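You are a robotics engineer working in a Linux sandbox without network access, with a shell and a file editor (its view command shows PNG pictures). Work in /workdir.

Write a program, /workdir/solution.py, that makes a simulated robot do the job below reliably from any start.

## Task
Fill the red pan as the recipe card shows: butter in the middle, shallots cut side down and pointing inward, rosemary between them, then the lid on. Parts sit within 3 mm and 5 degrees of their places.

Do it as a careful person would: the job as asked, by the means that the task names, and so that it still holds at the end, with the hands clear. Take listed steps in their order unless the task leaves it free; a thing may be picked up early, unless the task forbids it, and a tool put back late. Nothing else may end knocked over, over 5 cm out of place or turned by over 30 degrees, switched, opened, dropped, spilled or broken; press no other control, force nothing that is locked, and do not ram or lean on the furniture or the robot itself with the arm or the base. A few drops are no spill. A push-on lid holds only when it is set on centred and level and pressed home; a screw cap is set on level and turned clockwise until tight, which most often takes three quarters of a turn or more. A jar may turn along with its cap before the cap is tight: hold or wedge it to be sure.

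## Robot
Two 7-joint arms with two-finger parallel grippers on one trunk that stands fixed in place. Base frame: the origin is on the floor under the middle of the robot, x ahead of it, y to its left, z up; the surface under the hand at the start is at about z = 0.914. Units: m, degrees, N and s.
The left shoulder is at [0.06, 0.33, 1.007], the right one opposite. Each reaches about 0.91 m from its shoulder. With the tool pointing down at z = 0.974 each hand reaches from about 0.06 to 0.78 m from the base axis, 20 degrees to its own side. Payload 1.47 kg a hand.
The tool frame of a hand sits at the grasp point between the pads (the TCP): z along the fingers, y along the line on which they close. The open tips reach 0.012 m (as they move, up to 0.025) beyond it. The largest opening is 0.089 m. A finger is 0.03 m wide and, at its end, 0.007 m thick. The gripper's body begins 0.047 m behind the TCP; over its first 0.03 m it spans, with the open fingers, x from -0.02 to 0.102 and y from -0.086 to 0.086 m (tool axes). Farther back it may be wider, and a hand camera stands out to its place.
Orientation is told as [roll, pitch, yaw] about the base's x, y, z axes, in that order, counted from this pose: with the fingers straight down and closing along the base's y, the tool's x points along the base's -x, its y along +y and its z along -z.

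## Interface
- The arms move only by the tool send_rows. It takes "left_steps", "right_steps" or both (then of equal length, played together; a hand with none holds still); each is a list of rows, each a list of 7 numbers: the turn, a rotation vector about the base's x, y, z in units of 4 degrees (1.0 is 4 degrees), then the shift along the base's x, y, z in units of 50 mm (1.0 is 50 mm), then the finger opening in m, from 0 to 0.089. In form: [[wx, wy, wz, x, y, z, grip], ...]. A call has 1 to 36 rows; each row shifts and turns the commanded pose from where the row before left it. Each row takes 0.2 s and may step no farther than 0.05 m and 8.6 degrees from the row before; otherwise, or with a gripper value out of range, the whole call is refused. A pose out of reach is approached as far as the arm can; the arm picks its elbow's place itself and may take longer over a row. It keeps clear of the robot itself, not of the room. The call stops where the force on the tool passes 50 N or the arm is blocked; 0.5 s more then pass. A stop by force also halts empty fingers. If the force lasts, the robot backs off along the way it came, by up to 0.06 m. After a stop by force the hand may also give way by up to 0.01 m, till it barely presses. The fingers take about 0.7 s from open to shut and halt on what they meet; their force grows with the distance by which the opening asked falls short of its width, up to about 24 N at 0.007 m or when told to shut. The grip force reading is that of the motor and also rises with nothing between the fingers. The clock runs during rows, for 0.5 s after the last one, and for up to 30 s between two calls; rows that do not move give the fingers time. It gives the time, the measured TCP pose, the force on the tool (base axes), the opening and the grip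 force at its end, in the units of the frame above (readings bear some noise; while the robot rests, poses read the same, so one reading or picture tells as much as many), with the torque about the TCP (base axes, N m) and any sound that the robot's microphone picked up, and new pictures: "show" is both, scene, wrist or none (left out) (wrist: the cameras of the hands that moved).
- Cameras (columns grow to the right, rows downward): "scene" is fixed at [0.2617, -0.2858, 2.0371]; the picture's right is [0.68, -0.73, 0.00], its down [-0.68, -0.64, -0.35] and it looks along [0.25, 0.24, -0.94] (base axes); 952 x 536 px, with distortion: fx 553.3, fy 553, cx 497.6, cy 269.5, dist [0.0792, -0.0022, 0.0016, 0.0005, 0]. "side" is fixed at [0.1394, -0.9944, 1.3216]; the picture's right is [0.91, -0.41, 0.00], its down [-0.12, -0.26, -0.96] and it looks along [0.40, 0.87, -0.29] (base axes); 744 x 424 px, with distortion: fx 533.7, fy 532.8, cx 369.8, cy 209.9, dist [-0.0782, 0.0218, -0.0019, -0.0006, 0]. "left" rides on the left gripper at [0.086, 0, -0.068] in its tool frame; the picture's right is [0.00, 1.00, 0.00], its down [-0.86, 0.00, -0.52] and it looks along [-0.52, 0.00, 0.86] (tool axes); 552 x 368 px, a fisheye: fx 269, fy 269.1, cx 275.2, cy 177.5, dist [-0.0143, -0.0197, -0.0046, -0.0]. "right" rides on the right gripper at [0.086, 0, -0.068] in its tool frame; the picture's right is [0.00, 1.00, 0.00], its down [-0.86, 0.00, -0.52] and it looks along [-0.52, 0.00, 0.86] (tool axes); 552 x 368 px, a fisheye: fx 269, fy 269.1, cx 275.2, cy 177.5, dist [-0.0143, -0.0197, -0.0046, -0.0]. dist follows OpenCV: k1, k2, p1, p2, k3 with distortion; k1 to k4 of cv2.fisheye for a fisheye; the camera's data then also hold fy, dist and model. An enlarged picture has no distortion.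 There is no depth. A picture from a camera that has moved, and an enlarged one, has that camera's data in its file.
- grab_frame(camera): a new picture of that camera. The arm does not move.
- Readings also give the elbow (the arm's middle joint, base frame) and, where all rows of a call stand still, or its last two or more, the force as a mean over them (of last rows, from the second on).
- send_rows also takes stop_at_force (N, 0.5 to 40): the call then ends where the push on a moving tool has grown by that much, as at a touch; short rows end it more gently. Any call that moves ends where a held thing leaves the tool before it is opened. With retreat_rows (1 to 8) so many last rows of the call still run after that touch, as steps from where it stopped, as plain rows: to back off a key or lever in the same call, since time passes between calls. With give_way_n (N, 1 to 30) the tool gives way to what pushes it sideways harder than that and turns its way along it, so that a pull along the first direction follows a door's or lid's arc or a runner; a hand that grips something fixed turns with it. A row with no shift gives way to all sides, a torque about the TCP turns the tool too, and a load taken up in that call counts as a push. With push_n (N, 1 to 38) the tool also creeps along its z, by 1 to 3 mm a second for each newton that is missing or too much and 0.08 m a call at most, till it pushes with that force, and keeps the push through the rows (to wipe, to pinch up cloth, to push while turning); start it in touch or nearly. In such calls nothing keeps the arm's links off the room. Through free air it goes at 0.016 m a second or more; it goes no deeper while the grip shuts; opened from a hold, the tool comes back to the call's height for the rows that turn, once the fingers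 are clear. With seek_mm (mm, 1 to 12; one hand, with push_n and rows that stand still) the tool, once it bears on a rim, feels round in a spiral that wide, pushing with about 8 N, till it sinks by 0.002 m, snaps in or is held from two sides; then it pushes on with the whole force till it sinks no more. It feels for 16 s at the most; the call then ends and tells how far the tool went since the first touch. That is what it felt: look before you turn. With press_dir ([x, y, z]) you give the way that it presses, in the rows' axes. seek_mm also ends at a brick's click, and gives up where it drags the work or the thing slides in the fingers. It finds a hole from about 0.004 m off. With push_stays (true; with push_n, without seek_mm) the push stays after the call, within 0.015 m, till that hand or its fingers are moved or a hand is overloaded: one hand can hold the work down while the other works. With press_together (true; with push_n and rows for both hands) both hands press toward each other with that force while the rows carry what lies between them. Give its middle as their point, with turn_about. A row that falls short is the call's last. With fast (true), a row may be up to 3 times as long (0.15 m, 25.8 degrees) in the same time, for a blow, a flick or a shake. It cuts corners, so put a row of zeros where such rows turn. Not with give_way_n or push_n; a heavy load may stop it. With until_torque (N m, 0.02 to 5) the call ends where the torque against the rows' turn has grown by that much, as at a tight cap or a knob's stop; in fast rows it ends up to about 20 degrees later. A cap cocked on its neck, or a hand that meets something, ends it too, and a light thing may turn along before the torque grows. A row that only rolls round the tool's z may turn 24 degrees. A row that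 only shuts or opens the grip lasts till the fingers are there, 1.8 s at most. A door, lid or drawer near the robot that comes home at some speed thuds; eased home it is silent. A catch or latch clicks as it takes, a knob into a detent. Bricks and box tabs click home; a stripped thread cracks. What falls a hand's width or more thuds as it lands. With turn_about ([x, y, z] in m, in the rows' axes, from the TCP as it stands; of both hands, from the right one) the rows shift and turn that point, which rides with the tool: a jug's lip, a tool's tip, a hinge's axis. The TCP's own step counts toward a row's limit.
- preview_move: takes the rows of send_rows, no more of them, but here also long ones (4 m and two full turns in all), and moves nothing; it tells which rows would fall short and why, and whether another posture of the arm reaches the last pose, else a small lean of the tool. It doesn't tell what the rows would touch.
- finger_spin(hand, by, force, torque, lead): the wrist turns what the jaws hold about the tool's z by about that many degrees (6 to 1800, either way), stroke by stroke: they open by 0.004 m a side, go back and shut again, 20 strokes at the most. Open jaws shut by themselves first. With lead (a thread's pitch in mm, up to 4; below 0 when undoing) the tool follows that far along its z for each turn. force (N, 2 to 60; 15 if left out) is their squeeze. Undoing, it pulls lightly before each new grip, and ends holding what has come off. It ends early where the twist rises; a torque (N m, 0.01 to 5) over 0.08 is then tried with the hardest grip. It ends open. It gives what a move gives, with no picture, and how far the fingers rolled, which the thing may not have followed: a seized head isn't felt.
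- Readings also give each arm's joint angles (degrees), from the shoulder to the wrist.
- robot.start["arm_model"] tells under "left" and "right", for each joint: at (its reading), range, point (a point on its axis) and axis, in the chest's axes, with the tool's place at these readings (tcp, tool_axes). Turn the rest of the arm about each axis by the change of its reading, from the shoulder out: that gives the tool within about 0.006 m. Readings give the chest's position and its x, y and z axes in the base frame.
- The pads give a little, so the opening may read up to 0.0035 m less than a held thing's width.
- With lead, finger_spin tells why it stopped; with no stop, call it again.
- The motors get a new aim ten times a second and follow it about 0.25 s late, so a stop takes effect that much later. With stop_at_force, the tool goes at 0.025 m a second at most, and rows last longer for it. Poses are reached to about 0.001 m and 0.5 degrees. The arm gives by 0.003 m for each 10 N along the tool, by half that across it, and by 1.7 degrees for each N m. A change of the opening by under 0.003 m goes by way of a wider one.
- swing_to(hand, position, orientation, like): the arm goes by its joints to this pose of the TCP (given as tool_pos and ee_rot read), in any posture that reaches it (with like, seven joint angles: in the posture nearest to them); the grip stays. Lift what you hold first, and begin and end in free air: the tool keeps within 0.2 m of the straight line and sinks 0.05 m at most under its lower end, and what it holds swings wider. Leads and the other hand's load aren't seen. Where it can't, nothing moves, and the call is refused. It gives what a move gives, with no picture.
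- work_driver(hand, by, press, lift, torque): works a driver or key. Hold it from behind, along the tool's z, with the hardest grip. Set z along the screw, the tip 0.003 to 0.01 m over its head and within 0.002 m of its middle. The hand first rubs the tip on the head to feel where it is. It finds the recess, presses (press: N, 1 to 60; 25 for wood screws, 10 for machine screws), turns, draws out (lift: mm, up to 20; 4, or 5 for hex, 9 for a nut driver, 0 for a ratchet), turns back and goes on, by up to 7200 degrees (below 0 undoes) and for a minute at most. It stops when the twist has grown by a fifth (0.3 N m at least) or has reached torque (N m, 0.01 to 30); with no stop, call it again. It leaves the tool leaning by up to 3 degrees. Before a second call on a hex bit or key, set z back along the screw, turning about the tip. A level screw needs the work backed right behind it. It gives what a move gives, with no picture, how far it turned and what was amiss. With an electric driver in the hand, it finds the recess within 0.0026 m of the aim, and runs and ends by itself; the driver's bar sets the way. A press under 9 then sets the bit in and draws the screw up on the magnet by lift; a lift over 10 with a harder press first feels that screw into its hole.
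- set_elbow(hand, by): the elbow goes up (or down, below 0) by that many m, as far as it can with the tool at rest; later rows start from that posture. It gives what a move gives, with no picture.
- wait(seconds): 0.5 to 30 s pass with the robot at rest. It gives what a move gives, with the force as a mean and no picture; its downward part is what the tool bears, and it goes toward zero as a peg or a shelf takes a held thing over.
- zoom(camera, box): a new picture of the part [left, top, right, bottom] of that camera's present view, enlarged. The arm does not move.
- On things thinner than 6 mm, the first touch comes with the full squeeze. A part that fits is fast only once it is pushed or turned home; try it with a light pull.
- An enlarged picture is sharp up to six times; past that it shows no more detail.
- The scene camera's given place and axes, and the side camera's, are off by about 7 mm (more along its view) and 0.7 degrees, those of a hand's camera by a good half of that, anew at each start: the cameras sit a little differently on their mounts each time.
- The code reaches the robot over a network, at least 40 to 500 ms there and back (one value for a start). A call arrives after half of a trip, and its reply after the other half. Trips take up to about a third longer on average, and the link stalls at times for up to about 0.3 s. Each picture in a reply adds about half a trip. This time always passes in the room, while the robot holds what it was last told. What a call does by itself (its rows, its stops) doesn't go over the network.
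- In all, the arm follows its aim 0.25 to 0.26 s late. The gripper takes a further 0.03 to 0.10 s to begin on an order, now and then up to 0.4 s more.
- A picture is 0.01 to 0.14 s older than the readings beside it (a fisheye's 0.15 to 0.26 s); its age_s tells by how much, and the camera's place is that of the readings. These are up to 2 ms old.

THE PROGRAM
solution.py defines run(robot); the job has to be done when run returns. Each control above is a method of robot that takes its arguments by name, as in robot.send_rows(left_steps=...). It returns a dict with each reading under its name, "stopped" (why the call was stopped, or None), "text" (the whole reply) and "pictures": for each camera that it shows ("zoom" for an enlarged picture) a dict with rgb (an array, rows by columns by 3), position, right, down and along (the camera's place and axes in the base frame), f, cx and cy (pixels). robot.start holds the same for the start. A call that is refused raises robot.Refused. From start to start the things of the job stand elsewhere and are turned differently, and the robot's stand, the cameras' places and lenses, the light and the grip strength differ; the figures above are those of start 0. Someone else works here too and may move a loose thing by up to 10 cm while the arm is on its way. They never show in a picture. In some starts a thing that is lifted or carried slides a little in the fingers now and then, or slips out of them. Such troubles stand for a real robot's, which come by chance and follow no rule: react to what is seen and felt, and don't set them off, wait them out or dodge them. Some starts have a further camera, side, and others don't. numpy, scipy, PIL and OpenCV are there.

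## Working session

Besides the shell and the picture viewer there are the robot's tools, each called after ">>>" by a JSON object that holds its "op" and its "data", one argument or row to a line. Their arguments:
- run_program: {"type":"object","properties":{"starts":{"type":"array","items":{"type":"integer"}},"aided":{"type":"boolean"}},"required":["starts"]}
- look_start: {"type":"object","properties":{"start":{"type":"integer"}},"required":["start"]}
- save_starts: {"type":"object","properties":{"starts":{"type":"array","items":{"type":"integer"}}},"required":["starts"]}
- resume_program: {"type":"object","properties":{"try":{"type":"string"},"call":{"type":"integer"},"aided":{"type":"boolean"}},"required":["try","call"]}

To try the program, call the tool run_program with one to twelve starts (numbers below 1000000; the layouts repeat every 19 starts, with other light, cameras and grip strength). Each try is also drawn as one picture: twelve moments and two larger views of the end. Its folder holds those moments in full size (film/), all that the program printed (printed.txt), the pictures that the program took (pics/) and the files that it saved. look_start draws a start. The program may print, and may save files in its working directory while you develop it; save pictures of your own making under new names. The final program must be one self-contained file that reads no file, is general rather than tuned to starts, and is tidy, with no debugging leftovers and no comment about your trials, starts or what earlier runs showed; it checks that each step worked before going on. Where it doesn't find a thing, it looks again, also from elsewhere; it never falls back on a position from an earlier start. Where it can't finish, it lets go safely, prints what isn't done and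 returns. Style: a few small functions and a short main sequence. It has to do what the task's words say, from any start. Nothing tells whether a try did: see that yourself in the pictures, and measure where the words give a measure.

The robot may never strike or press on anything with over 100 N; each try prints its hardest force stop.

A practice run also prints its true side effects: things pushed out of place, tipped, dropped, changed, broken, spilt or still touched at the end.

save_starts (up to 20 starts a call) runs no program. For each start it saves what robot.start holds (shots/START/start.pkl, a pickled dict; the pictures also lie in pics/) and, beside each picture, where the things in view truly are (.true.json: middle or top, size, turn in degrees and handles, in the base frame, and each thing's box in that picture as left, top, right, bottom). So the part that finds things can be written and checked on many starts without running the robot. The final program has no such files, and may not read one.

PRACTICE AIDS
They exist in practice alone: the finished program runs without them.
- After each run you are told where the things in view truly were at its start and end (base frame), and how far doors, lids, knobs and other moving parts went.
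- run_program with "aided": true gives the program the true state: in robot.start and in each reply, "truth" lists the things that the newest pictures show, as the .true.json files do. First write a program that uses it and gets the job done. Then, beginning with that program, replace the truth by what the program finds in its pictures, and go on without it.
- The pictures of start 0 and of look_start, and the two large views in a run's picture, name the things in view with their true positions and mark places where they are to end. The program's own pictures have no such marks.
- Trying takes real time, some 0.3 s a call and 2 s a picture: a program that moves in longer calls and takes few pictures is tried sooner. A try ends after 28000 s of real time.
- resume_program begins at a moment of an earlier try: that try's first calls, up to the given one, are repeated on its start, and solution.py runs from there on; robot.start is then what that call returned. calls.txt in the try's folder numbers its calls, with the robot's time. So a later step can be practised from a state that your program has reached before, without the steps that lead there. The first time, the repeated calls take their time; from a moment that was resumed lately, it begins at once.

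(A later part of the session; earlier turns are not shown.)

```bash
cd /workdir; cat dev/p3_see.py
```

```text
# ------------------------------------------------------------------ things

def revolved(xs, radii, sweep=360, height=1.0, base=0.0):
    """Points on a body of revolution about x, from its profile in mm."""
    x = np.union1d(xs, np.arange(xs[0], xs[-1], 3.0))
    ring = np.roll(heading(np.arange(0, sweep + 1, 7.5 if sweep < 360 else 15)), 1, -1) * [0, 1, height]
    points = np.interp(x, xs, radii)[:, None, None] * ring + x[:, None, None] * [1, 0, 0] + base * UP
    return points.reshape(-1, 3) / 1000


def block(size, rounding):
    """Points on a box with rounded edges, from its size in mm."""
    core = np.array(size) / 2 - rounding
    marks = [np.r_[-half - rounding, np.linspace(-half, half, 7), half + rounding] for half in core]
    points = np.array([p for p in itertools.product(*marks) if (np.abs(p) > core).any()])
    outward = points - np.clip(points, -core, core)
    return (points - outward + rounding * outward / np.linalg.norm(outward, axis=1)[:, None]) / 1000


SHALLOT = revolved([-26.7, -26, -24, -21, -17, -12, -7, -2, 3, 8, 13, 18, 26.7],
                   [0, 5.7, 9.3, 12.3, 14.5, 16.2, 16.7, 16.4, 15.5, 13.8, 11.4, 8, 1.2], 180, 1.13, -9.5)
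BODY = {"butter": block((28, 28, 17), 1.5), "shallot": SHALLOT, "rosemary": revolved([-36, 36], [8, 8])}
LOOKS = {**BODY, "board": block((230, 280, 12), 2),
         "knob": np.roll(revolved([-7, -6, 6, 7], [16, 17, 17, 16]), -1, 1),
         "rosemary": revolved([-26, -19, -10, 15, 28, 33], [1, 6, 6.8, 6.3, 4.7, 1.5])}
AREA = {"butter": 1050e-6, "shallot": 1400e-6, "rosemary": 680e-6, "board": 0.065}
BOARD_TOP, PAN_FLOOR, PAN_RIM, HANDLE_MIDDLE, KNOB_MIDDLE = COUNTER + np.array([12, 5, 50, 35, 45]) / 1000
PART_MIDDLE = COUNTER + 0.016
RIM_RADIUS = 0.1161
BOARD_HALF = np.array([0.115, 0.14])


def resting(kind, point, yaw):
    """The pose of a part that lies flat on this point."""
    return Pose.flat(point - BODY[kind][:, 2].min() * UP, yaw)


# -------------------------------------------------------------- perception

def coloured(view, points, kind):
    """Where a top view shows the colour of this kind of thing."""
    rgb = blur(view.colours(points), 1)
    light = rgb.mean(-1)
    r, g, b = np.moveaxis(rgb, -1, 0) / (light + 0.03)
    return view.sees(points) & {
        "butter": (2 * g - r - b > 0.21) & (g - r < 0.03) & (r - b > 0.25) & (light > 0.5),
        "shallot": b - g + 0.3 * np.minimum(r - g, 0.3) > 0.15,
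        "shaded shallot": (r + b - 2 * g > 0.2) & (b - g > -0.05) & (r - g < 0.8),
        "rosemary": (g - np.maximum(r, b) > 0.07) & (light < 1.6),
        "board": (g - b > 0.15) & (r - g > 0.1) & (r - g < 1.3 * (g - b)),
        "enamel": (abs(r - b) < 0.33) & (light > 1.15),
        "red": (r - g > 0.35) & (abs(g - b) < 0.2 * (r - g)),
    }[kind]


def disc(diameter):
    return cv2.getStructuringElement(cv2.MORPH_ELLIPSE, (int(diameter) | 1,) * 2)


def patches(view, points, kind):
    """The patches in a top view that may be of this kind, as (flat pose, outline)."""
    step = gap(points[0, 0], points[0, 1])
    mask = np.uint8(coloured(view, points, kind))
    if kind == "rosemary":
        mask = cv2.morphologyEx(cv2.morphologyEx(mask, cv2.MORPH_OPEN, disc(0.001 / step)),
                                cv2.MORPH_CLOSE, disc(0.004 / step))
    mask = cv2.morphologyEx(mask, cv2.MORPH_OPEN, disc(0.003 / step))
    if kind == "shallot":
        mask = cv2.dilate(mask, disc(0.016 / step)) & coloured(view, points, "shaded shallot")
        purple = view.colours(points) @ [1, -2, 1]
        mask &= cv2.erode(mask, disc(0.003 / step)) | (blur(purple, 1) > blur(purple, 3))
        mask = cv2.morphologyEx(mask, cv2.MORPH_OPEN, disc(0.003 / step))
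    inner = cv2.erode(np.uint8(view.sees(points)), disc(5), borderValue=0) > 0
    for contour in cv2.findContours(mask, cv2.RETR_EXTERNAL, cv2.CHAIN_APPROX_NONE)[0]:
        share = cv2.contourArea(contour) * step ** 2 / AREA[kind]
        if not 0.3 < share < 4:
            continue
        inside = points[cv2.drawContours(0 * mask, [contour], 0, 1, -1) > 0]
        axis = np.linalg.eigh(np.cov(inside.T))[1][:, -1]
        x, y = contour[::max(1, len(contour) // 120), 0].T
        for piece in np.array_split(inside[np.argsort(inside @ axis)], max(1, int(share + 0.35))):
            axis = np.linalg.eigh(np.cov(piece.T))[1][:, -1]
            yield Pose.flat(piece.mean(0), bearing(axis)), points[y, x][inner[y, x]]


def off_silhouette(points, eye, outline):
    """How far (mm) each point of an outline lies outside a convex body seen from the eye."""
    shadow = (eye + (points - eye) * (outline[0, 2] - eye[2]) / (points[:, 2:] - eye[2]))[:, :2] * 1000
    hull = shadow[cv2.convexHull(np.float32(shadow), returnPoints=False)[:, 0]]
    normals = heading(bearing(np.roll(hull, -1, 0) - hull) - 90)[:, :2]
    return (outline[:, :2] * 1000 @ normals.T - (hull * normals).sum(1)).max(1)


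def fit_silhouettes(kind, outlines, pose, free, scales=(3, 0.5)):
    """The pose whose silhouettes follow the (eye, outline) pairs, and the share of them that it misses."""
    def nudged(values):
        step = np.zeros(6)
        step[free] = values
        return pose.nudged(step)

    def misfit(values):
        points = nudged(values).out(LOOKS[kind])
        return np.concatenate([off_silhouette(points, *pair) for pair in outlines] + [0.02 * values]) / rough

    values, rough = np.zeros(len(free)), 2 if kind == "rosemary" else 1
    for scale in scales:
        values = least_squares(misfit, values, loss="cauchy", f_scale=scale, max_nfev=25, xtol=1e-3,
                               jac=lambda v: approx_fprime(v, misfit, 0.02)).x
    return nudged(values), np.mean(1 - np.exp(-misfit(values) ** 2))


def needle_lean(view, pose):
    """Above 0 if a sprig's needles fan out toward the +x of the pose, below 0 if the other way."""
    points = grid(pose, (0.024, 0.007), 0.00025)
    across, along = np.gradient(np.log(blur(view.colours(points).mean(-1), 1) + 0.1))
    return -(along * across * np.sign(pose.into(points)[..., 1])).sum() / (along ** 2 + across ** 2).sum()


def upright(kind, pose):
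    """The most upright of the poses in which a part looks the same."""
    if kind == "rosemary":
        x = pose.R[:, 0]
        y = heading(pose.yaw + 90)
        return Pose(pose.p, np.array([x, y, np.cross(x, y)]).T)
    if kind == "butter" and pose.tilt > 90:
        return Pose(pose.p, pose.R @ turn([180, 0, 0]))
    return pose


def measure_part(kind, views, near, ground):
    """The pose of the part that the close-ups show near a point; ground gives the height under it."""
    points = grid(Pose(at_height(near, PART_MIDDLE)), 0.075, 0.0003)
    outlines, guesses = [], []
    for view in views:
        found = [patch for patch in patches(view, points, kind) if len(patch[1]) > 20]
        if not found:
            raise Trouble(f"no {kind} is in view where it was expected")
        guess, outline = min(found, key=lambda patch: gap(patch[0].p, near))
        guesses.append(guess)
        outlines.append((view.pose.p, outline[gap(outline, guess.p) < 0.04]))
    middle, yaw = np.mean([guess.p for guess in guesses], 0), guesses[0].yaw
    starts = {"butter": itertools.product((0, 45, 90, 135), (0, -45, 45, 90)),
              "shallot": itertools.product((0, 180), (0, -25, 25)), "rosemary": ((0, 0), (180, 0))}[kind]
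    fits = [fit_silhouettes(kind, outlines, Pose(middle, turn((yaw + spin) * UP) @ turn([roll, 0, 0])), range(6))
            for spin, roll in starts]
    if kind == "rosemary":
        fits = [fit for fit in fits if sum(needle_lean(view, upright(kind, fit[0])) for view in views) > 0] or fits
    pose, missed = min(fits, key=lambda fit: fit[1])
    pose = upright(kind, pose)
    for level in np.unique(ground(pose.out(BODY[kind])))[:2]:
        lying, missed_lying = fit_silhouettes(kind, outlines, resting(kind, at_height(pose.p, level), pose.yaw), [0, 1, 5])
        body = lying.out(BODY[kind])
        if missed_lying < missed + 0.09 and np.mean(body[:, 2] < ground(body) - 0.002) < 0.03:
            pose, missed = lying, missed_lying
            break
    if missed > 0.45:
        raise Trouble(f"the pictures of the {kind} do not agree")
    return pose


def sightings(views, middle, kind):
    """Where at least two of the views show a part of this kind, as rough poses, the surest first."""
    points = grid(Pose(at_height(middle, PART_MIDDLE)), 0.5, 0.001)
    poses = [pose for view in views for pose, _ in patches(view, points, kind)]
    while poses:
        spots = np.array([pose.p for pose in poses])
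        distances = gap(spots[:, None], spots)
        best = (distances < 0.014).sum(1).argmax()
        if (distances[best] < 0.014).sum() < 2:
            return
        yield Pose(spots[distances[best] < 0.014].mean(0), poses[best].R)
        poses = list(itertools.compress(poses, distances[best] > 0.028))


def vote(views, points, opinion):
    """The mean of the views' opinions on each point; steep views count more."""
    rays = np.array([view.pose.p - points for view in views])
    weights = np.array([view.sees(points) for view in views]) * rays[..., 2] ** 2 / (rays ** 2).sum(-1)
    return np.float32((weights * [opinion(view) for view in views]).sum(0) / (weights.sum(0) + 0.4))


def colour_vote(views, points, kind):
    return vote(views, points, lambda view: coloured(view, points, kind))


def mean_over(image, region):
    return cv2.filter2D(image, -1, np.float32(region / region.sum()), borderType=cv2.BORDER_CONSTANT)


def ring(inner, outer, step):
    radius = gap(grid(Pose([0, 0, 0]), outer, step), 0)
    return (radius >= inner) & (radius <= outer)


def best_spot(points, score):
    return points.reshape(-1, 3)[score.argmax()], score.max()


def spot_pan(views, middle, half):
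    """The rough centre of the pan: pale enamel with red around it."""
    points = grid(Pose(at_height(middle, PAN_RIM - 0.01)), half, 0.003)
    red = np.maximum(colour_vote(views, points, "red"), colour_vote(views, points + 0.01 * UP, "red"))
    enamel = mean_over(colour_vote(views, points, "enamel") - red, ring(0, 0.105, 0.003))
    return best_spot(points, np.maximum(enamel, 0) ** 2 * mean_over(cv2.dilate(red, disc(5)), ring(0.112, 0.13, 0.003)))


def spot_board(views, middle, half):
    """The rough pose of the board: a wooden rectangle of its size with none around it."""
    points = grid(Pose(at_height(middle, BOARD_TOP)), half, 0.004)
    wood, found = colour_vote(views, points, "board"), []
    for yaw in range(0, 180, 6):
        beyond = (abs(grid(Pose.flat([0, 0, 0], -yaw), 0.24, 0.004))[..., :2] - BOARD_HALF).max(-1)
        spot, score = best_spot(points, mean_over(wood, beyond < 0) - 2 * mean_over(wood, abs(beyond - 0.025) < 0.015))
        found.append((Pose.flat(spot - 0.006 * UP, yaw), score))
    return max(found, key=lambda pair: pair[1])


def spot_knob(views, near, step):
    """The lid's knob within 5 cm of a point: a dark patch of its shape with brighter ground on every side."""
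    def contrast(view):
        light = np.clip(view.colours(points).mean(-1), 0.4, 1.1)
        beyond = off_silhouette(LOOKS["knob"] + near, view.pose.p, around.reshape(-1, 3)).reshape(sector.shape)
        band = np.sign(beyond) * (abs(beyond) < 3)
        rises = [mean_over(light, (sector == n) & (band > 0)) - mean_over(light, (sector == n) & (band < 0))
                 for n in range(6)]
        return np.min(rises, 0) + np.mean(rises, 0) - np.maximum(mean_over(light, beyond < 0) - 0.7, 0)

    points, around = grid(Pose(near), 0.08, step), grid(Pose(near), 0.03, step)
    sector = (bearing(around - near) + 180) // 60 % 6
    views = [view for view in views if view.sees(points[::10, ::10]).any()]
    if not views:
        return near, 0
    return best_spot(points, vote(views, points, contrast) * (abs(points - near).max(-1) < 0.052))


def measure_board(views, board):
    points = grid(Pose(at_height(board.p, BOARD_TOP)), 0.3, 0.001)
    outlines = [(view.pose.p, outline) for view in views
                for pose, outline in patches(view, points, "board") if gap(pose.p, board.p) < 0.15]
    if not outlines:
        raise Trouble("the board is not in view")
    return fit_silhouettes("board", outlines, board, [0, 1, 5], (10, 2, 0.5))[0]


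def redness(view, points):
    rgb = view.colours(points)
    return (rgb[..., 0] - rgb[..., 1]) / (rgb.mean(-1) + 0.03)


def rim_points(views, centre, reach):
    """Where, going out from the centre, the pan's pale inside turns into its red rim."""
    radii = RIM_RADIUS + np.arange(-reach, reach, 0.0002)
    points = at_height(centre, PAN_RIM) + heading(np.arange(0, 360, 2.0))[:, None] * radii[:, None]
    found = []
    for view in views:
        rise = np.gradient(blur(redness(view, points), 2), axis=1)
        rows = np.flatnonzero(view.sees(points).all(1) & (rise.max(1) > 0.012))
        found.append(points[rows, rise[rows].argmax(1)])
    return np.concatenate(found)


def measure_rim(views, centre):
    """The centre of the pan's rim."""
    def misfit(xy):
        return (gap(rim, np.append(xy, 0)) - RIM_RADIUS) * 1000

    for reach, scale in ((0.03, 5), (0.005, 0.4)):
        rim = rim_points(views, centre, reach)
        if len(rim) < 60:
            raise Trouble("the pan's rim is not in view")
        centre = at_height(least_squares(misfit, centre[:2], loss="cauchy", f_scale=scale).x, PAN_RIM)
    if np.median(abs(misfit(centre[:2]))) > 0.8:
        raise Trouble("the pan's rim is not clearly in view")
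    return centre


def measure_pan(views, centre):
    """The pose of the pan's floor, with x along the handle."""
    centre = at_height(measure_rim(views, centre), HANDLE_MIDDLE)
    angles = np.arange(0, 360, 0.5)
    points = centre + heading(angles)[:, None] * np.arange(0.15, 0.25, 0.002)[:, None]
    pose = Pose.flat(centre, angles[blur(colour_vote(views, points, "red"), 6).mean(1).argmax()])
    points = grid(pose.moved(0.2 * pose.R[:, 0]), (0.05, 0.025), 0.0005)
    turns = []
    for view in views:
        red = np.clip(redness(view, points) - 0.2, 0, 0.4) * view.sees(points).all(0)
        columns = red.sum(0) > 10
        turns.append((red * bearing(pose.into(points))).sum(0)[columns] / red.sum(0)[columns])
    turns = np.concatenate(turns)
    if len(turns) < 100:
        raise Trouble("the pan's handle is not in view")
    return Pose.flat(at_height(centre, PAN_FLOOR), pose.yaw + turns.mean())


def balanced(picture):
    """A view of an uncalibrated camera, with its colours set by the grey things at counter height."""
    points = grid(Pose([0.5, 0, COUNTER]), (0.3, 0.5), 0.005)
    view = View(picture)
    colours = blur(view.colours(points), 2)[view.sees(points)]
    grey = colours[(np.ptp(colours, axis=1) < 0.3 * colours.mean(1)) & (colours.mean(1) > 25)]
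    return View(picture, white=np.median(grey, 0) if len(grey) > 100 else 90)
```

```bash
cd /workdir; cat dev/p4_plan.py
```

```text
# ---------------------------------------------------------------- planning

SPINS = {"butter": {0: 0, 90: 0}, "shallot": {0: 0, 15: 6, -15: 6, 30: 16, -30: 16, 45: 30, -45: 30},
         "rosemary": {0: 0, 15: 12, -15: 12, 30: 24, -30: 24, 90: 25}}
WAIST = {"butter": np.zeros(3), "shallot": np.array([-0.006, 0, -0.003]), "rosemary": np.zeros(3)}
NEAT = 13


def relief(ground, parts, middle):
    """A function that gives the height of what stands under points near the middle, with a small margin."""
    points = grid(Pose(middle), 0.2, 0.001)
    heights = np.float32(ground(points))
    for part in parts:
        body = part.pose.out(BODY[part.kind])
        cells = np.int32(np.round((body - points[0, 0])[:, :2] * 1000))
        np.maximum(heights, cv2.fillConvexPoly(0 * heights, cv2.convexHull(cells), body[:, 2].max()), out=heights)
    heights = cv2.dilate(heights, np.ones((3, 3)))

    def under(where):
        x, y = np.clip(np.round((where - points[0, 0])[:, :2] * 1000), 0, len(heights) - 1).astype(int).T
        return heights[y, x]
    return under


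@functools.lru_cache(None)
def gripper_points(width, room):
    """Points (tool frame) on what the gripper sweeps as it shuts on this width from so much room a side."""
    fingers = [(x, side * (width / 2 + share * (room + 0.007 + 0.47 * back)), tip_length(width) - back)
               for x in np.linspace(-0.015, 0.015, 7) for side in (-1, 1) for share in (0, 0.5, 1)
               for back in (0, 0.004, 0.009, 0.015, 0.022, 0.03, 0.045, 0.06)]
    body = itertools.product(np.linspace(-0.02, 0.102, 13), np.linspace(-0.086, 0.086, 17), [-0.047])
    wrist = itertools.product((-0.05, 0.102), np.linspace(-0.06, 0.06, 9), (-0.08, -0.11, -0.15))
    return np.array([*fingers, *body, *wrist])


def pad_losses(body, offset, tips):
    """The middle and width of a body between the fingers, and by what share the pads miss its widest point."""
    between = body[abs(body[:, 0] - offset) < 0.015]
    low, high = between[:, 1].min(), between[:, 1].max()
    touched = (abs(body[:, 0] - offset) < 0.0135) & (body[:, 2] < tips[:, None] - 0.0035)
    reach = np.array([np.where(touched, side * body[:, 1], -1).max(1) for side in (-1, 1)])
    full = np.array([-body[:, 1].min(), body[:, 1].max()])
    return (low + high) / 2, round(high - low, 3), (2 * (full[:, None] - reach) / full.sum()).max(0)


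@functools.lru_cache(None)
def grasps(kind):
    """The ways to hold a part: tool poses in its frame, with their widths, finger room and costs."""
    found, base = [], BODY[kind][:, 2].min()
    lifts = np.array([0.0015, 0.003, 0.005, 0.0075, 0.011])
    pitches = (0, 10, -10, 20, -20, 30, -30, 45, -45, 60, -60, 70, -70)
    for (spin, penalty), flip, pitch, roll in itertools.product(SPINS[kind].items(), (0, 180), pitches,
                                                                (0, 8, -8, 16, -16)):
        axes = turn((spin + flip) * UP) @ turn([0, pitch, 0]) @ turn([roll, 0, 0]) @ FINGERS_DOWN
        body, up = BODY[kind] @ axes, axes[2]
        for offset in (0, 0.006, -0.006, 0.012, -0.012, 0.019, -0.019):
            x, half = WAIST[kind] @ axes[:, 0] + offset, np.ptp(body[:, 1]) / 2
            lowest = up[0] * x - abs(up[0]) * 0.015 + up[1] * (body[:, 1].max() - half) - abs(up[1]) * (half + 0.012)
            tips = (base + lifts - lowest) / up[2]
            y, width, losses = pad_losses(body, x, tips)
            cost = penalty + 0.5 * abs(pitch) + 1.6 * abs(roll) + 1000 * abs(offset) + 120 * losses + 1200 * lifts
            found += [(axes @ [x, y, tips[n] - tip_length(width)], axes, width, room, cost[n] + extra)
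                      for n in np.flatnonzero(losses < 0.17) for room, extra in ((0.006, 0), (0.003, 8))]
    positions, axes, *others = map(np.array, zip(*found))
    return Pose(positions, axes), *others


class Move:
    """How one hand takes a part from the tool pose pick to the tool pose place, where it lies at goal."""

    def __init__(self, hand, pick, place, goal, width, room):
        self.hand, self.pick, self.place, self.goal = hand, pick, place, goal
        self.width, self.opening = width, min(width + 2 * room, WIDE_OPEN)
        slight = np.linalg.norm(place.p - pick.p) < 0.01 and np.linalg.norm(turn_of(place.R @ pick.R.T)) < 15
        level = place.p[2] + 0.006 if slight else PAN_RIM + 0.052
        self.over_pick, self.over_place = hand.raised(pick, level), hand.raised(place, level)


def plan_move(cell, hand, part, goals, limit=np.inf):
    """The best way for a hand to lay a part on one of the (pose, cost) goals, or None."""
    def clear(pose, under, n):
        points = pose[n].out(gripper_points(widths[n], rooms[n]))
        return (points[:, 2] - under(points)).min() > 0.0008

    tools, widths, rooms, costs = grasps(part.kind)
    others, goal = [other for other in cell.parts if other is not part], goals[0][0]
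    at_pick, at_place = (relief(cell.ground, others, point) for point in (part.pose.p, goal.p))
    if (at_place(goal.out(BODY[part.kind])) > cell.ground(goal.p) + 0.002).any():
        return None
    picks = [part.pose @ tools] + [part.pose @ Pose([0, 0, 0], turn([180, 0, 0])) @ tools] * (part.kind == "butter")
    places = [goal @ tools for goal, _ in goals]
    totals = np.where(costs < costs.min() + limit, costs, np.inf) + np.array(
        [[hand.strain(pick) + cell.penalty(pick)] for pick in picks]) + np.array(
        [hand.strain(place) + cost for place, (_, cost) in zip(places, goals)])
    free_pick = functools.lru_cache(None)(lambda i, n: clear(picks[i], at_pick, n))
    refused = []
    for i, j, n in zip(*np.unravel_index(np.argsort(totals, None)[:np.isfinite(totals).sum()], totals.shape)):
        if free_pick(i, n) and clear(places[j], at_place, n) and (i, j, *tools.R[n, 0]) not in refused:
            pick, place = picks[i][n], places[j][n]
            move = Move(hand, pick, place, goals[j][0], widths[n], rooms[n])
            if cell.use(hand).can_follow([hand.raised(pick, TRAVEL_HEIGHT), pick, move.over_pick, move.over_place, place]):
                return move
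            refused.append((i, j, *tools.R[n, 0]))
            if len(refused) > 20:
                break
    return None


def staging_goals(cell, part, goal):
    """Poses on a free spot of the board, in reach of both hands, from which a part can go on to the goal."""
    spots = grid(Pose(at_height(cell.board.p, BOARD_TOP), cell.board.R), (0.075, 0.1), 0.005).reshape(-1, 3)
    margins = [hand.spare_reach(Pose(spots + 0.055 * UP, FINGERS_DOWN)) for hand in cell.hands]
    margins += [gap(spots, other.pose.p) - 0.075 for other in cell.parts if other is not part]
    spot = spots[(np.minimum(np.min(margins, 0), 0.02) - 0.02 * gap(spots, cell.board.p)).argmax()]
    yaw = goal.yaw + bearing(spot - cell.cook.shoulder) - bearing(goal.p - cell.cook.shoulder)
    return [(resting(part.kind, spot, yaw + change), 0.05 * abs(change)) for change in range(-135, 136, 45)]


def plan_nudge(cell, hand, part):
    """Two poses of the shut gripper, just over the board, between which it pushes a part off the board's edge."""
    local = cell.board.into(part.pose.p)[:2]
    beyond = np.append(local - np.clip(local, -BOARD_HALF, BOARD_HALF), 0)
    if not 0 < np.linalg.norm(beyond) < 0.04:
        return None
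    outward, points = heading(bearing(cell.board.R @ beyond)), gripper_points(0.004, 0)
    behind = ((part.pose.out(BODY[part.kind]) - part.pose.p) @ outward).min()
    start = at_height(part.pose.out(WAIST[part.kind] / 2), BOARD_TOP + 0.0015) + (behind - 0.013) * outward
    twist = wrap(bearing(outward) + 90 - bearing(start - hand.shoulder), 180)
    under = relief(cell.ground, [other for other in cell.parts if other is not part], start)
    for lean in range(0, 46, 5):
        axes = hand.leaning(start, lean, twist).R
        depths = points @ axes[2]
        first = Pose(start - axes @ points[depths < depths.min() + 0.0002].mean(0), axes)
        poses, placed = (first, first.moved(0.022 * outward)), first.out(points)
        if all(np.isfinite(hand.strain(pose)) for pose in poses) and (placed[:, 2] > under(placed)).all():
            return poses
    return None
```

```bash
cd /workdir; cat dev/p5_job.py; cat dev/dbg.py
```

```text
# ------------------------------------------------------ what is known so far

class Slot:
    """A place on the recipe card: angles count from the handle, about the middle of the pan's floor."""

    def __init__(self, kind, radius, angle, facing):
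        self.kind, self.pose = kind, resting(kind, radius * heading(angle), angle + facing)


SEVENTH = 360 / 7
RECIPE = [Slot("butter", 0, 0, 0),
          *(Slot("shallot", 0.0664, n * SEVENTH, 180) for n in (3, -3, 1, -1, 0)),
          *(Slot("rosemary", 0.0637, n * SEVENTH, 0) for n in (2, -2))]
PERIOD = {"butter": 90, "shallot": 360, "rosemary": 360}


class Part:
    """A part as last seen; slot is set once it has been seen to lie in its place."""

    def __init__(self, kind, pose):
        self.kind, self.pose, self.slot, self.staged = kind, pose, None, False


class Cell:
    """The two hands and what they have seen of the counter."""

    def __init__(self, robot):
        self.robot, self.hands = robot, [Hand(robot, "left"), Hand(robot, "right")]
        self.pan = self.board = self.cook = self.helper = None
        self.parts, self.doubts, self.failed_picks, self.surveys, self.fresh = [], [], [], 0, False

    def use(self, hand):
        """The hand, with the other one out of its way."""
        self.hands[hand is self.hands[0]].park()
        return hand

    def ground(self, points):
        """The height of the counter, the board or the pan under each point."""
        local = self.pan.into(points)
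        radius = gap(local, 0)
        handle = (abs(local[..., 0] - 0.19) < 0.076) & (abs(local[..., 1]) < 0.014)
        on_board = (abs(self.board.into(points)[..., :2]) < BOARD_HALF).all(-1)
        return np.select([radius < 0.121, handle, on_board],
                         [np.interp(radius, [0.106, 0.115], [PAN_FLOOR, PAN_RIM]), PAN_RIM, BOARD_TOP], COUNTER)

    def penalty(self, picks):
        """An extra cost for tool poses like those that have failed."""
        return sum(25 * ((gap(picks.p, failed.p) < 0.01) & (abs(picks.R[..., 1] @ failed.R[:, 1]) > 0.98))
                   for failed in self.failed_picks)

    def loose_near(self, point, radius, but):
        near = [part for part in self.parts if part is not but and not part.slot and gap(part.pose.p, point) < radius]
        return sorted(near, key=lambda part: gap(part.pose.p, point))

    def part_for(self, slot):
        """The part that is in the slot, or else the handiest one of its kind."""
        def remoteness(part):
            return gap(part.pose.p, goal) + 0.15 * sum(gap(part.pose.p, doubt) < 0.03 for doubt in self.doubts)

        goal = self.pan.out(slot.pose.p)
        parts = [part for part in self.parts if part.kind == slot.kind and part.slot in (None, slot)]
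        if not parts:
            raise Trouble(f"no free {slot.kind} is in view")
        return min(parts, key=lambda part: (part.slot is None, remoteness(part)))


def overview(cell):
    """Find the pan and the board roughly, and give the work in the pan to the hand nearer to it."""
    for hand in cell.hands:
        hand.park()
    pictures = [cell.robot.grab_frame(camera=name)["pictures"][name] for name in cell.robot.start["pictures"]]
    views = [balanced(picture) for picture in pictures + list(cell.robot.start["pictures"].values())]
    cell.pan = Pose(spot_pan(views, [0.55, 0], (0.4, 0.6))[0])
    cell.board = spot_board(views, [0.55, 0], (0.4, 0.6))[0]
    cell.cook, cell.helper = sorted(cell.hands, key=lambda hand: gap(hand.shoulder, cell.pan.p)
                                    - gap(hand.shoulder, cell.board.p))


def survey(cell):
    """Look over the counter with both hands: measure the board and the pan, and find the loose parts."""
    if cell.pan is None:
        overview(cell)
    shift = 0.07 * heading(140.0 * cell.surveys) * (cell.surveys > 0)
    cell.surveys += 1
    over_board = cell.use(cell.helper).sweep(cell.board.p + shift)
    cell.board = measure_board(over_board, spot_board(over_board, cell.board.p, 0.35)[0])
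    over_pan = cell.use(cell.cook).sweep(cell.pan.p)
    cell.pan = measure_pan(over_pan, spot_pan(over_pan, cell.pan.p, 0.3)[0])
    cell.parts = [part for part in cell.parts if part.slot]
    for part in cell.parts:
        part.pose = cell.pan @ part.slot.pose
    for kind in BODY:
        placed = [part for part in cell.parts if part.kind == kind]
        loose = [pose for pose in sightings(over_board + over_pan, (cell.board.p + cell.pan.p) / 2, kind)
                 if all(gap(pose.p, part.pose.p) > 0.025 for part in placed)]
        cell.parts += [Part(kind, pose) for pose in loose[:sum(slot.kind == kind for slot in RECIPE) - len(placed)]]
    cell.fresh = True


def inspect(cell, part):
    """Measure a part and its loose neighbours from close by."""
    near = part.pose.p
    upright_there = Pose(near + 0.04 * UP, FINGERS_DOWN)
    hand = max(cell.hands, key=lambda hand: min(hand.spare_reach(upright_there), 0) + 0.001 * (hand is cell.cook))
    doubts = sum(gap(near, doubt) < 0.03 for doubt in cell.doubts)
    wholes, close_ups = cell.use(hand).look(near, (0, 45, -45)[doubts % 3])
    if gap(near, cell.pan.p) < RIM_RADIUS and gap(measure_rim(wholes, cell.pan.p), cell.pan.p) > 0.0015:
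        raise Trouble("the pan has moved")
    pose = measure_part(part.kind, close_ups, near, cell.ground)
    if gap(pose.p, near) > 0.03:
        raise Trouble(f"the {part.kind} is not where it was")
    part.pose = pose
    for other in cell.loose_near(pose.p, 0.08, part):
        with contextlib.suppress(Trouble):
            pose = measure_part(other.kind, wholes, other.pose.p, cell.ground)
            other.pose = pose if gap(pose.p, other.pose.p) < 0.02 else other.pose


# ---------------------------------------------------------------- handling

def take(hand, pick, width, opening):
    """Put the open fingers round a thing and squeeze it."""
    hover = pick.backed(0.03)
    hand.opening = opening
    hand.move(hand.raised(hover, max(TRAVEL_HEIGHT, hover.p[2] + 0.03)))
    if not hand.feel(hover, 0.005):
        hand.settle(hover)
        if not (hand.feel(pick.backed(0.004), 0.0025) or hand.feel(pick, 0.001)):
            hand.settle(pick)
        elif hand.distance(pick) < 0.003:
            hand.move(hand.pose.backed(0.001))
    if hand.distance(pick) > 0.004:
        raise Trouble("the fingers met something on their way down")
    for less in (0.005, 0.009, 0.013):
        hand.grip(width - less)
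        if hand.reading("grip_force") > 7:
            break
    if not hand.holding():
        raise Trouble("the fingers shut on nothing")


def set_down(hand, pose):
    """Lower what the hand holds until it touches down at about this tool pose."""
    for height, step in ((0.025, 0.005), (0.006, 0.0025)):
        if hand.pose.p[2] > pose.p[2] + height + 0.002 and hand.feel(pose.moved(height * UP), step):
            break
    else:
        hand.settle(pose.moved(0.006 * UP))
        hand.feel(pose.moved(-0.006 * UP), 0.001, force=2)
    if hand.distance(pose) > 0.014:
        raise Trouble("something is in the way" if hand.holding() else "it slipped from the fingers")


def carry(cell, part, move):
    """Make a planned move; if it goes wrong with the part in the hand, put the part back."""
    hand = cell.use(move.hand)
    try:
        take(hand, move.pick, move.width, move.opening)
        lifted = Pose(at_height(move.pick.p, min(move.pick.p[2] + 0.025, move.over_pick.p[2])), move.pick.R)
        hand.move(lifted, move.over_pick, move.over_place, step=(0.008, 0.02, 0.03))
        if not hand.holding():
            raise Trouble(f"the {part.kind} slipped from the fingers")
        set_down(hand, move.place)
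        part.pose = move.goal
    except Trouble:
        cell.failed_picks.append(move.pick)
        if hand.holding():
            hand.move(hand.raised(hand.pose, move.over_pick.p[2]), move.over_pick, step=0.02)
            set_down(hand, move.pick)
        raise
    finally:
        hand.let_go(move.opening)


def nudge(hand, part, first, last):
    """Push a part a little way with the shut fingers."""
    hand.opening = 0.004
    try:
        hand.move(hand.raised(first, TRAVEL_HEIGHT))
        if hand.feel(first.moved(0.008 * UP), 0.005) or hand.feel(first, 0.0015) and hand.distance(first) > 0.002:
            raise Trouble("the fingers met something on their way down")
        hand.feel(last, 0.002, force=5)
        part.pose = part.pose.moved((last.p - first.p) / 2)
    finally:
        hand.move(hand.pose.moved(0.02 * UP), hand.raised(hand.pose, TRAVEL_HEIGHT), step=0.02)


def set_aside(cell, part, goal):
    """Lay a part flat on a free spot of the board, or push it to where it can be held; false if neither can be."""
    goals = staging_goals(cell, part, goal)
    hands = sorted(cell.hands, key=lambda hand: gap(hand.shoulder, part.pose.p))
    for hand in hands:
        move = plan_move(cell, hand, part, goals)
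        if move:
            carry(cell, part, move)
            part.staged = True
            return True
    for hand in hands:
        poses = plan_nudge(cell, hand, part)
        if poses:
            nudge(cell.use(hand), part, *poses)
            return True
    return False


def advance(cell, part, goal):
    """Make one move that brings a part to its goal or makes that possible."""
    in_the_way = cell.loose_near(goal.p, 0.06, part)
    if not in_the_way:
        goals = [(Pose.flat(goal.p, goal.yaw + spin), 0) for spin in range(0, 360, PERIOD[part.kind])]
        move = part.pose.tilt < 1 and plan_move(cell, cell.cook, part, goals, np.inf if part.staged else NEAT)
        if move:
            return carry(cell, part, move)
        if set_aside(cell, part, goal):
            return
        in_the_way = cell.loose_near(part.pose.p, 0.08, part)
    for other in in_the_way:
        inspect(cell, other)
        if set_aside(cell, other, goal):
            return
    raise Trouble(f"there is no way to move the {part.kind}")


def misplacement(part, goal):
    """How far a part is from its goal, as a share of the 3 mm and 5 degrees allowed."""
    angle = np.hypot(wrap(part.pose.yaw - goal.yaw, PERIOD[part.kind]), part.pose.tilt)
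    return max(np.linalg.norm(part.pose.p - goal.p) / 0.003, angle / 5)


def fill(cell, slot, share):
    """Work until a part is seen in the slot within this share of what is allowed; true if it was there already."""
    part = None
    for attempt in range(14):
        try:
            if not cell.fresh:
                survey(cell)
            part, goal = part or cell.part_for(slot), cell.pan @ slot.pose
            part.slot = None
            inspect(cell, part)
            if misplacement(part, goal) < min(share + 0.07 * max(attempt - 2, 0), 0.8):
                part.slot = slot
                return attempt == 0
            advance(cell, part, goal)
        except Trouble as trouble:
            print(f"{slot.kind}: {trouble}; looking again")
            cell.doubts += [part.pose.p] if part else []
            part, cell.fresh = None, False
    raise Trouble(f"the {slot.kind} could not be put in its place")


# --------------------------------------------------------------------- lid

LID_RADIUS, KNOB_WIDTH, LID_RISE = 0.121, 0.034, 0.043


def measure_knob(hand, near):
    """The middle of the lid's knob: where the rays to it in two close-ups meet."""
    views = hand.look(near)[1]
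    spots, scores = zip(*(spot_knob([view], near, 0.0005) for view in views))
    rays = [(spot - view.pose.p) / (spot - view.pose.p)[2] for spot, view in zip(spots, views)]
    rise = (spots[1] - spots[0]) @ (rays[0] - rays[1]) / gap(*rays) ** 2
    ends = np.array(spots) + rise * np.array(rays)
    if min(scores) < 0.15 or gap(*ends) > 0.003:
        raise Trouble("the lid's knob is not where it was expected")
    return ends.mean(0)


def find_knob(cell, attempt):
    """Roughly where the lid's knob is, on the counter or on the pan."""
    views = cell.use(cell.cook).sweep(cell.pan.out(np.array([0.2 * (attempt % 2), 0, 0])))
    with contextlib.suppress(Trouble):
        cell.pan = measure_pan(views, spot_pan(views, cell.pan.p, 0.15)[0])
    tiles = grid(Pose(at_height(cell.pan.p, KNOB_MIDDLE)), 0.4, 0.1).reshape(-1, 3)
    tiles = [tile + LID_RISE * UP * (gap(tile, cell.pan.p) < 0.15) for tile in tiles if gap(tile, cell.pan.p) < 0.45]
    point, score = max((spot_knob(views, tile, 0.001) for tile in tiles), key=lambda found: found[1])
    if score < 0.14:
        raise Trouble("the lid is not in view")
    return point


def clear_of_pan(cell, knob):
    """The nearest place of the knob from where the lid can rise past the pan and its handle."""
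    for _ in range(5):
        along = np.clip(cell.pan.into(knob)[0], 0, 0.255)
        for point, reach in ((cell.pan.p, 0.128), (cell.pan.p + along * cell.pan.R[:, 0], 0.02)):
            knob = knob + max(LID_RADIUS + reach - gap(knob, point), 0) * heading(bearing(knob - point))
    return knob


def lid_path(cell, hand, knob, seat):
    """The tool's poses that take the lid by its knob from where it lies to its seat."""
    free = (knob if gap(knob, seat) < 0.1 else clear_of_pan(cell, knob)) + 0.004 * UP
    high = max(PAN_RIM + KNOB_MIDDLE - COUNTER + 0.012, free[2])
    points = [knob, knob + 0.004 * UP, free, at_height(free, high), at_height(seat, high), seat]
    for lean in range(0, 66, 5):
        path = [hand.leaning(point, lean).backed(tip_length(KNOB_WIDTH) - 0.012) for point in points]
        if all(hand.spare_reach(pose) > 0.002 for pose in path[:3] + path[4:]):
            return [hand.within_reach(pose) for pose in path]
    raise Trouble("the lid is out of reach")


def move_lid(hand, pick, lifted, free, high, over, seat):
    try:
        take(hand, pick, KNOB_WIDTH, KNOB_WIDTH + 0.02)
        hand.grip(KNOB_WIDTH - 0.015)
        hand.move(lifted, free, high, over, step=(0.002, 0.005, 0.012, 0.015), rest=2)
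        set_down(hand, seat)
    finally:
        hand.let_go(KNOB_WIDTH + 0.02, seat.p[2] + 0.06)


def put_lid_on(cell):
    """Work until the lid's knob is seen over the middle of the pan."""
    near = None
    for attempt in range(8):
        try:
            knob = measure_knob(cell.cook, find_knob(cell, attempt) if near is None else near)
            near = at_height(cell.pan.p, KNOB_MIDDLE + LID_RISE)
            if gap(knob, near) < 0.002 and abs(knob[2] - near[2]) < 0.008:
                return
            move_lid(cell.cook, *lid_path(cell, cell.cook, knob, near))
        except Trouble as trouble:
            print(f"lid: {trouble}; looking again")
            near = None
    raise Trouble("the lid could not be put on")


# --------------------------------------------------------------------- job

def run(robot):
    cell = Cell(robot)
    try:
        for slot in RECIPE:
            fill(cell, slot, 0.5)
        for _ in range(3):
            if all([fill(cell, slot, 0.7) for slot in RECIPE]):
                break
        put_lid_on(cell)
        print("Done: the pan is filled and its lid is on.")
    except (Trouble, robot.Refused) as trouble:
        missing = [slot.kind for slot in RECIPE if all(part.slot is not slot for part in cell.parts)]
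        print(f"Stopped: {trouble}. Not in place: {', '.join(missing + ['lid'])}.")
    for hand in cell.hands:
        with contextlib.suppress(Trouble, robot.Refused):
            hand.park()


# ================================================================ development logging
import pickle as _pk, time as _tm, traceback as _tb
_LIMIT = 1600
_F = open('log.txt', 'w'); _P = open('log.pkl', 'wb'); _S = dict(truth=[], t=0, n=0, cell=None, short=[])
def _log(*a):
    print('%6.1f #%d' % (_S['t'], _S['n']), *a, file=_F, flush=True)
def print(*a, _p=print, **k):
    if 'file' in k: return _p(*a, **k)
    _log('PRINT', *a); _p('%d' % _S['t'], *[str(x)[:110] for x in a])
def _keep(tag, views, **k):
    vs = [dict(v.picture, rgb=cv2.imencode('.png', v.picture['rgb'], [cv2.IMWRITE_PNG_COMPRESSION, 1])[1]) for v in views]
    _pk.dump(dict(tag=tag, t=_S['t'], n=_S['n'], pics=vs, truth=_S['truth'], **k), _P); _P.flush()
def _r(x, n=1): return np.round(x, n).tolist()
def _truth(kind, p):
    ts = [t for t in _S['truth'] if kind in t['name']]
    return min(ts, key=lambda t: np.linalg.norm(np.array(t['centre']) - p)) if ts else None
def _cmp(kind, pose):
    t = _truth(kind, pose.p)
    return '' if not t else 'err %s yaw %.1f tilt %.0f/%d' % (_r((pose.p - t['centre']) * 1000), wrap(pose.yaw - t['yaw'], PERIOD.get(kind, 180)), pose.tilt, t['tilt'])
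class _Robot:
    def __init__(s, r): s.r = r; s.start = r.start; s.Refused = r.Refused
    def __getattr__(s, name):
        def call(**k):
            try: out = getattr(s.r, name)(**k)
            except Exception as e:
                _log('EXC', name, e); raise
            if _S['t'] > _LIMIT: raise RuntimeError('dev time limit')
            _S['n'] += 1; _S['t'] = out.get('time_s', _S['t'])
            if name == 'grab_frame' and out.get('truth'): _S['truth'] = out['truth']
            if out.get('stopped'): _log('  stopped', name, out['stopped'][:150])
            if name == 'preview_move' and 'fall short' in out['text']: _log('  preview', out['text'][:300])
            for line in out['text'].splitlines():
                if 'sound' in line.lower() or 'heard' in line.lower(): _log('  SOUND', line)
            return out
        return call
def _wrap(name, before=None, after=None, owner=None):
    f = getattr(owner, name) if owner else globals()[name]
    def g(*a, **k):
        if before: before(*a, **k)
        out = f(*a, **k)
        if after: after(out, *a, **k)
        return out
    setattr(owner, name, g) if owner else globals().__setitem__(name, g)
def _meta(h):
    c = _S['cell']
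    return dict(hand=h.name, mount=(h.mount.p, h.mount.R), white=h.white, pan=(c.pan.p, c.pan.R), board=(c.board.p, c.board.R))
def _st(h): return '%s p%s tw%.0f lean%.0f j7 %.0f w%.1f g%.1f F%s' % (h.name, _r(h.pose.p, 4), h.twist(h.pose), 180 - h.pose.tilt, h.reading('joint angles')[6], h.reading('width') * 1000, h.reading('grip_force'), _r(h.reading('ft_force')))
def _err(h, pose): return 'd%s r%s' % (_r((h.pose.p - pose.p) * 1000), _r(turn_of(h.pose.R @ pose.R.T)))
_wrap('__init__', after=lambda o, s, r: _S.update(cell=s), owner=Cell)
_wrap('look', after=lambda o, h, p, *a: _keep('look', o[0] + o[1], point=p, kind=_S.get('kind'), **_meta(h)), owner=Hand)
_wrap('sweep', after=lambda o, h, p: _keep('sweep', o, point=p, **_meta(h)), owner=Hand)
_wrap('overview', after=lambda o, c: _log('overview', _r(c.pan.p, 3), _r(c.board.p, 3), c.cook.name))
def _surveyed(o, c):
    t = _truth('enamel', c.pan.p)
    _log('survey pan', _r(c.pan.p, 4), _r(c.pan.yaw), t and (_r((c.pan.out(np.array([.0725, 0, .02])) - t['centre']) * 1000), t['yaw']), 'board', _cmp('bamboo', c.board), 'cpu %.0f' % _tm.process_time())
    for p in c.parts: _log('   ', p.kind, _r(p.pose.p, 3), bool(p.slot), _cmp(p.kind, p.pose))
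_wrap('survey', after=_surveyed)
_wrap('inspect', before=lambda c, p: _S.update(kind=p.kind), after=lambda o, c, p: _log('inspect', p.kind, _r(p.pose.p, 4), _r(p.pose.yaw), 'tilt %.0f' % p.pose.tilt, _cmp(p.kind, p.pose)))
_wrap('measure_rim', after=lambda o, v, c: _log('  rim', _r((o - c)[:2] * 1000)))
def _mis(o, p, g):
    if gap(p.pose.p, g.p) < .03: _log('  OFF %s %.2f' % (p.kind, o), _r(g.into(p.pose.p) * 1000), _r(wrap(p.pose.yaw - g.yaw, PERIOD[p.kind])))
_wrap('misplacement', after=_mis)
def _carry(c, part, m):
    g = part.pose.R.T @ m.pick.R
    tag = m.hand.name[0].upper() + part.kind[0] + ('~' if gap(m.goal.p, c.pan.p) > .1 else '!' if gap(part.pose.p, m.goal.p) < .02 else '>')
    _S['short'].append(tag)
    _log('CARRY', tag, 'lean %.0f/%.0f twist %.0f/%.0f spin %.0f pitch %.0f roll %.0f at %s w %.0f/%.0f' % (180 - m.pick.tilt, 180 - m.place.tilt, m.hand.twist(m.pick), m.hand.twist(m.place), wrap(bearing(g[:, 1]) - 90, 180), np.degrees(np.arcsin(g[2, 0])), np.degrees(np.arcsin(g[2, 1])), _r(part.pose.into(m.pick.out(UP * tip_length(m.width))) * 1000), m.width * 1000, m.opening * 1000), 'goal', _r(m.goal.p, 4), _r(m.goal.yaw))
_wrap('carry', before=_carry)
_wrap('nudge', before=lambda h, p, a, b: (_S['short'].append('N'), _log('NUDGE', _r(a.p, 4), _r(b.p, 4))), after=lambda o, h, p, a, b: _log('  nudged', _st(h)))
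_wrap('take', after=lambda o, h, pick, *a: _log('  took', _st(h), _err(h, pick)))
_wrap('set_down', before=lambda h, pose: _log('  over', _st(h)), after=lambda o, h, pose: _log('  down', _st(h), _err(h, pose)))
_wrap('measure_knob', before=lambda h, n: _S.update(kind='knob'), after=lambda o, h, n: _log('knob', _r(o, 4), _truth('lid', o)))
_wrap('spot_knob', after=lambda o, v, n, step: o[1] > .1 and _log('  spot_knob', _r(o[0], 4), _r(o[1], 2), step))
_wrap('lid_path', after=lambda o, c, h, k, s: _log('LID', [_r(p.p, 3) for p in o], 'lean %.0f' % (180 - o[0].tilt)))
_run = run
def run(robot):
    try: _run(_Robot(robot))
    except Exception:
        _log(_tb.format_exc()); print(_tb.format_exc()[-600:], file=__import__('sys').stdout)
    print('cpu %.0f' % _tm.process_time(), ' '.join(_S['short']))
```

```bash
cd /workdir; for f in lg f3 f1 g4 g5 fake e3; do echo "=== $f"; cat tmp/$f.py; done; cat tmp/tr.sh
```

```text
=== lg
exec(open('/workdir/dev/all.py').read())
import pickle,sys,time,glob,os
sys.path.insert(0,'/workdir/tmp')
from mg import mont
def entries(run):
    with open(f'/workdir/runs/{run}/log.pkl','rb') as f:
        while True:
            try: e=pickle.load(f)
            except EOFError: return
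            e['run']=run;yield e
def views(e):
    return [View(dict(p,rgb=cv2.imdecode(p['rgb'],-1)),Pose(*e['mount']),e['white']) for p in e['pics']]
def cell_of(e):
    c=Cell.__new__(Cell);c.pan=Pose(*e['pan']);c.board=Pose(*e['board']);return c
def truth(e,kind,p):
    ts=[t for t in e['truth'] if kind in t['name']]
    return min(ts,key=lambda t:np.linalg.norm(np.array(t['centre'])-p)) if ts else None
def raw(v): return v.picture['rgb'][:,:,::-1].copy()
def sheet(ims,n,name='tmp/a.png',size=None):
    if size: ims=[cv2.resize(i,size,interpolation=cv2.INTER_AREA) for i in ims]
    while len(ims)%n: ims.append(ims[0]*0)
    cv2.imwrite('/workdir/'+name,np.vstack([np.hstack(ims[i:i+n]) for i in range(0,len(ims),n)]))
=== f3
exec(open('/workdir/tmp/lg.py').read())
K=sys.argv[1].split(',');R=[]
for run in sys.argv[2:]:
    for e in entries(run):
        if e['tag']!='look' or e['kind'] not in K: continue
        vs=views(e);c=cell_of(e);k=e['kind'];t0=time.time()
        try: p=measure_part(k,vs[2:],e['point'],c.ground)
        except Trouble as x: print(run,e['n'],k,x);continue
        t=truth(e,k,p.p)
        if not t: continue
        d=(p.p-t['centre'])*1000;dy=wrap(p.yaw-t['yaw'],PERIOD[k]);pan=gap(p.p,c.pan.p)<.12
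        R.append((pan,*d,dy))
        if np.hypot(*d[:2])>1.5 or abs(dy)>1.6 or (abs(p.tilt-t['tilt'])>3 and k!='rosemary') or abs(d[2])>1.6: print(run,e['n'],k,'pan' if pan else '',np.round(d,1),'yaw %.1f tilt %.0f/%d %.1fs'%(dy,p.tilt,t['tilt'],time.time()-t0))
R=np.array(R)
for m in(0,1):
    x=R[R[:,0]==m,1:]
    if len(x): print(m,len(x),np.round(x.mean(0),2),np.round(x.std(0),2))
=== f1
exec(open('/workdir/tmp/lg.py').read())
# usage: f1.py kind run:n run:n ...
ims=[];kind=sys.argv[1]
for a in sys.argv[2:]:
    run,n=a.split(':');n=int(n)
    e=[e for e in entries(run) if e['tag']=='look' and e['n']==n][0]
    for v in views(e)[2:]:
        im=raw(v);pts=grid(Pose(at_height(e['point'],PART_MIDDLE)),.075,.0003)
        for p,o in patches(v,pts,kind):
            for u in v.project(o): cv2.circle(im,tuple(np.int32(u)),1,(0,255,0) if kind!='rosemary' else (0,0,255),-1)
        ims.append(im)
sheet(ims,4,size=(480,480))
=== g4
exec(open('/workdir/tmp/lg.py').read())
for run in sys.argv[1:]:
  for e in entries(run):
    if e['tag']!='look' or e['kind']!='butter': continue
    t=truth(e,'butter',e['point'])
    if not t: continue
    out=[]
    for v in views(e)[2:]:
        rgb=v.colours(grid(Pose(np.array(t['centre'])+.008*UP),.008,.001)).reshape(-1,3).mean(0);r,g,b=rgb/(rgb.mean()+.03)
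        out.append('raw%s 2g-r-b %.2f g-r %.2f r-b %.2f L %.2f'%(np.int32(rgb*e['white']),2*g-r-b,g-r,r-b,rgb.mean()))
    print(run,e['n'],np.int32(e['white']),' | '.join(out))
    if e['n']>160: break
=== g5
exec(open('/workdir/tmp/lg.py').read())
ims=[];seen=set()
for run in sys.argv[1:]:
  for e in entries(run):
    if e['tag']!='look' or e['kind']!='rosemary': continue
    t=truth(e,'rosemary',e['point'])
    if not t or t['foot_top_z'][1]-t['foot_top_z'][0]>.0235: continue
    key=(run,tuple(np.round(np.array(t['centre'])/.02)))
    if key in seen: continue
    seen.add(key)
    pts=grid(Pose.flat(t['centre'],t['yaw']),(.046,.014),.0002)
    for v in views(e)[2:]:
        im=np.uint8(np.clip(v.colours(pts)*e['white'],0,255))[:,:,::-1].copy()
        for x in(-36,36): cv2.line(im,(230+x*5,0),(230+x*5,30),(0,0,255));cv2.line(im,(230+x*5,110),(230+x*5,140),(0,0,255))
        cv2.line(im,(0,70),(30,70),(0,0,255));cv2.line(im,(430,70),(460,70),(0,0,255));cv2.putText(im,'%s %d r%d'%(run[-2:],e['n'],t['tilt']),(100,14),0,.45,(255,255,0))
        ims.append(im)
sheet(ims[:52],4)
=== fake
exec(open('/workdir/dev/all.py').read())
import time,pickle,sys
sys.path.insert(0,'/workdir/tmp')
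from lay import things
class Fake:
    def __init__(s,n): s.start=pickle.load(open(f'/workdir/shots/{n}/start.pkl','rb'))
    def preview_move(s,**k): return {'text':'ok'}
def make(n):
    c=Cell(Fake(n));T=things(n)
    t=[t for t in T if 'enamel' in t['name']][0];c.pan=Pose.flat(at_height(np.array(t['centre'])-.0725*heading(t['yaw']),PAN_FLOOR),t['yaw'])
    t=[t for t in T if 'bamboo' in t['name']][0];c.board=Pose.flat(t['centre'],t['yaw'])
    c.helper,c.cook=c.hands
    for t in T:
        k=t['name'].split()[0]
        if k not in BODY: continue
        p=np.array(t['centre']);P=Pose.flat(p,t['yaw'])
        l=c.board.into(p);e=np.abs(l[:2])-[.115,.14];ax=e.argmax();out=c.board.R[:,ax]*np.sign(l[ax])
        if k=='rosemary':
            pit=np.degrees(np.arcsin(max(0,t['foot_top_z'][1]-t['foot_top_z'][0]-.0225*(t['tilt']%90==45)-.016*(t['tilt']%90!=45))/.072))
            if pit>2: P=Pose(p,P.R@turn([0,pit*np.sign(P.R[:,0]@out),0]))
        elif t['tilt']>2:
            R=turn(np.cross(UP,out)*t['tilt']);best=min(np.arange(0,360,1.),key=lambda y:abs(wrap(bearing((R@turn(y*UP))[:,0])-t['yaw'])));P=Pose(p,R@turn(best*UP))
            if t['tilt']==90: P=Pose(p,turn(t['yaw']*UP)@turn([90,0,0]))
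        if P.tilt<1: P=resting(k,at_height(p,BOARD_TOP if p[2]>.93 else COUNTER),t['yaw'])
        c.parts.append(Part(k,P))
    return c
=== e3
exec(open('/workdir/tmp/fake.py').read())
Cell.use=lambda s,h:h
def rolled(kind,goal,vec,drop=0):
    R=goal.R@turn(vec);z=goal.out(BODY[kind])[:,2].min()-(BODY[kind]@R.T)[:,2].min()+drop
    return Pose(at_height(goal.p,z),R)
def show(m,part):
    if not m: print('none');return
    g=part.pose.R.T@m.pick.R;h=m.hand
    print(h.name,'lean %.0f/%.0f twist %.0f/%.0f spin %.0f pitch %.0f roll %.0f'%(180-m.pick.tilt,180-m.place.tilt,h.twist(m.pick),h.twist(m.place),wrap(bearing(g[:,1])-90,180),np.degrees(np.arcsin(g[2,0])),np.degrees(np.arcsin(g[2,1]))),np.round(part.pose.into(m.pick.out(UP*tip_length(m.width)))*1000,1),'goal tilt %.0f z %.3f'%(m.goal.tilt,m.goal.p[2]),np.round(m.pick.R[:,2],2),np.round(m.place.R[:,2],2))
c=make(4)
for kind,vecs in (('rosemary',([45,0,0],)),('rosemary',([90,0,0],)),('shallot',([0,115,0],[0,-115,0])),('shallot',([0,125,0],[0,-125,0]))):
    part=[p for p in c.parts if p.kind==kind][0]
    G=staging_goals(c,part,c.pan)
    for yaw in (0,45,90,180):
        part.pose=resting(kind,at_height(G[0][0].p,BOARD_TOP),bearing(G[0][0].p-c.cook.shoulder)+yaw)
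        t=time.time();goals=[(rolled(kind,g,v,d),k+2000*d) for g,k in G for v in vecs for d in (0,.008)]
        print(kind,vecs[0],yaw,end=' ');show(plan_move(c,c.cook,part,goals),part);print('   %.1fs'%(time.time()-t))
#!/bin/bash
# context of each trouble
for r in "$@"; do echo "=== $r"; grep -v "    [a-z]* \[\|  rim \|spot_knob\|changed by as much" runs/$r/log.txt | grep -B${B:-3} -A${A:-3} "PRINT.*again\|SOUND" | cut -c1-190; done
```

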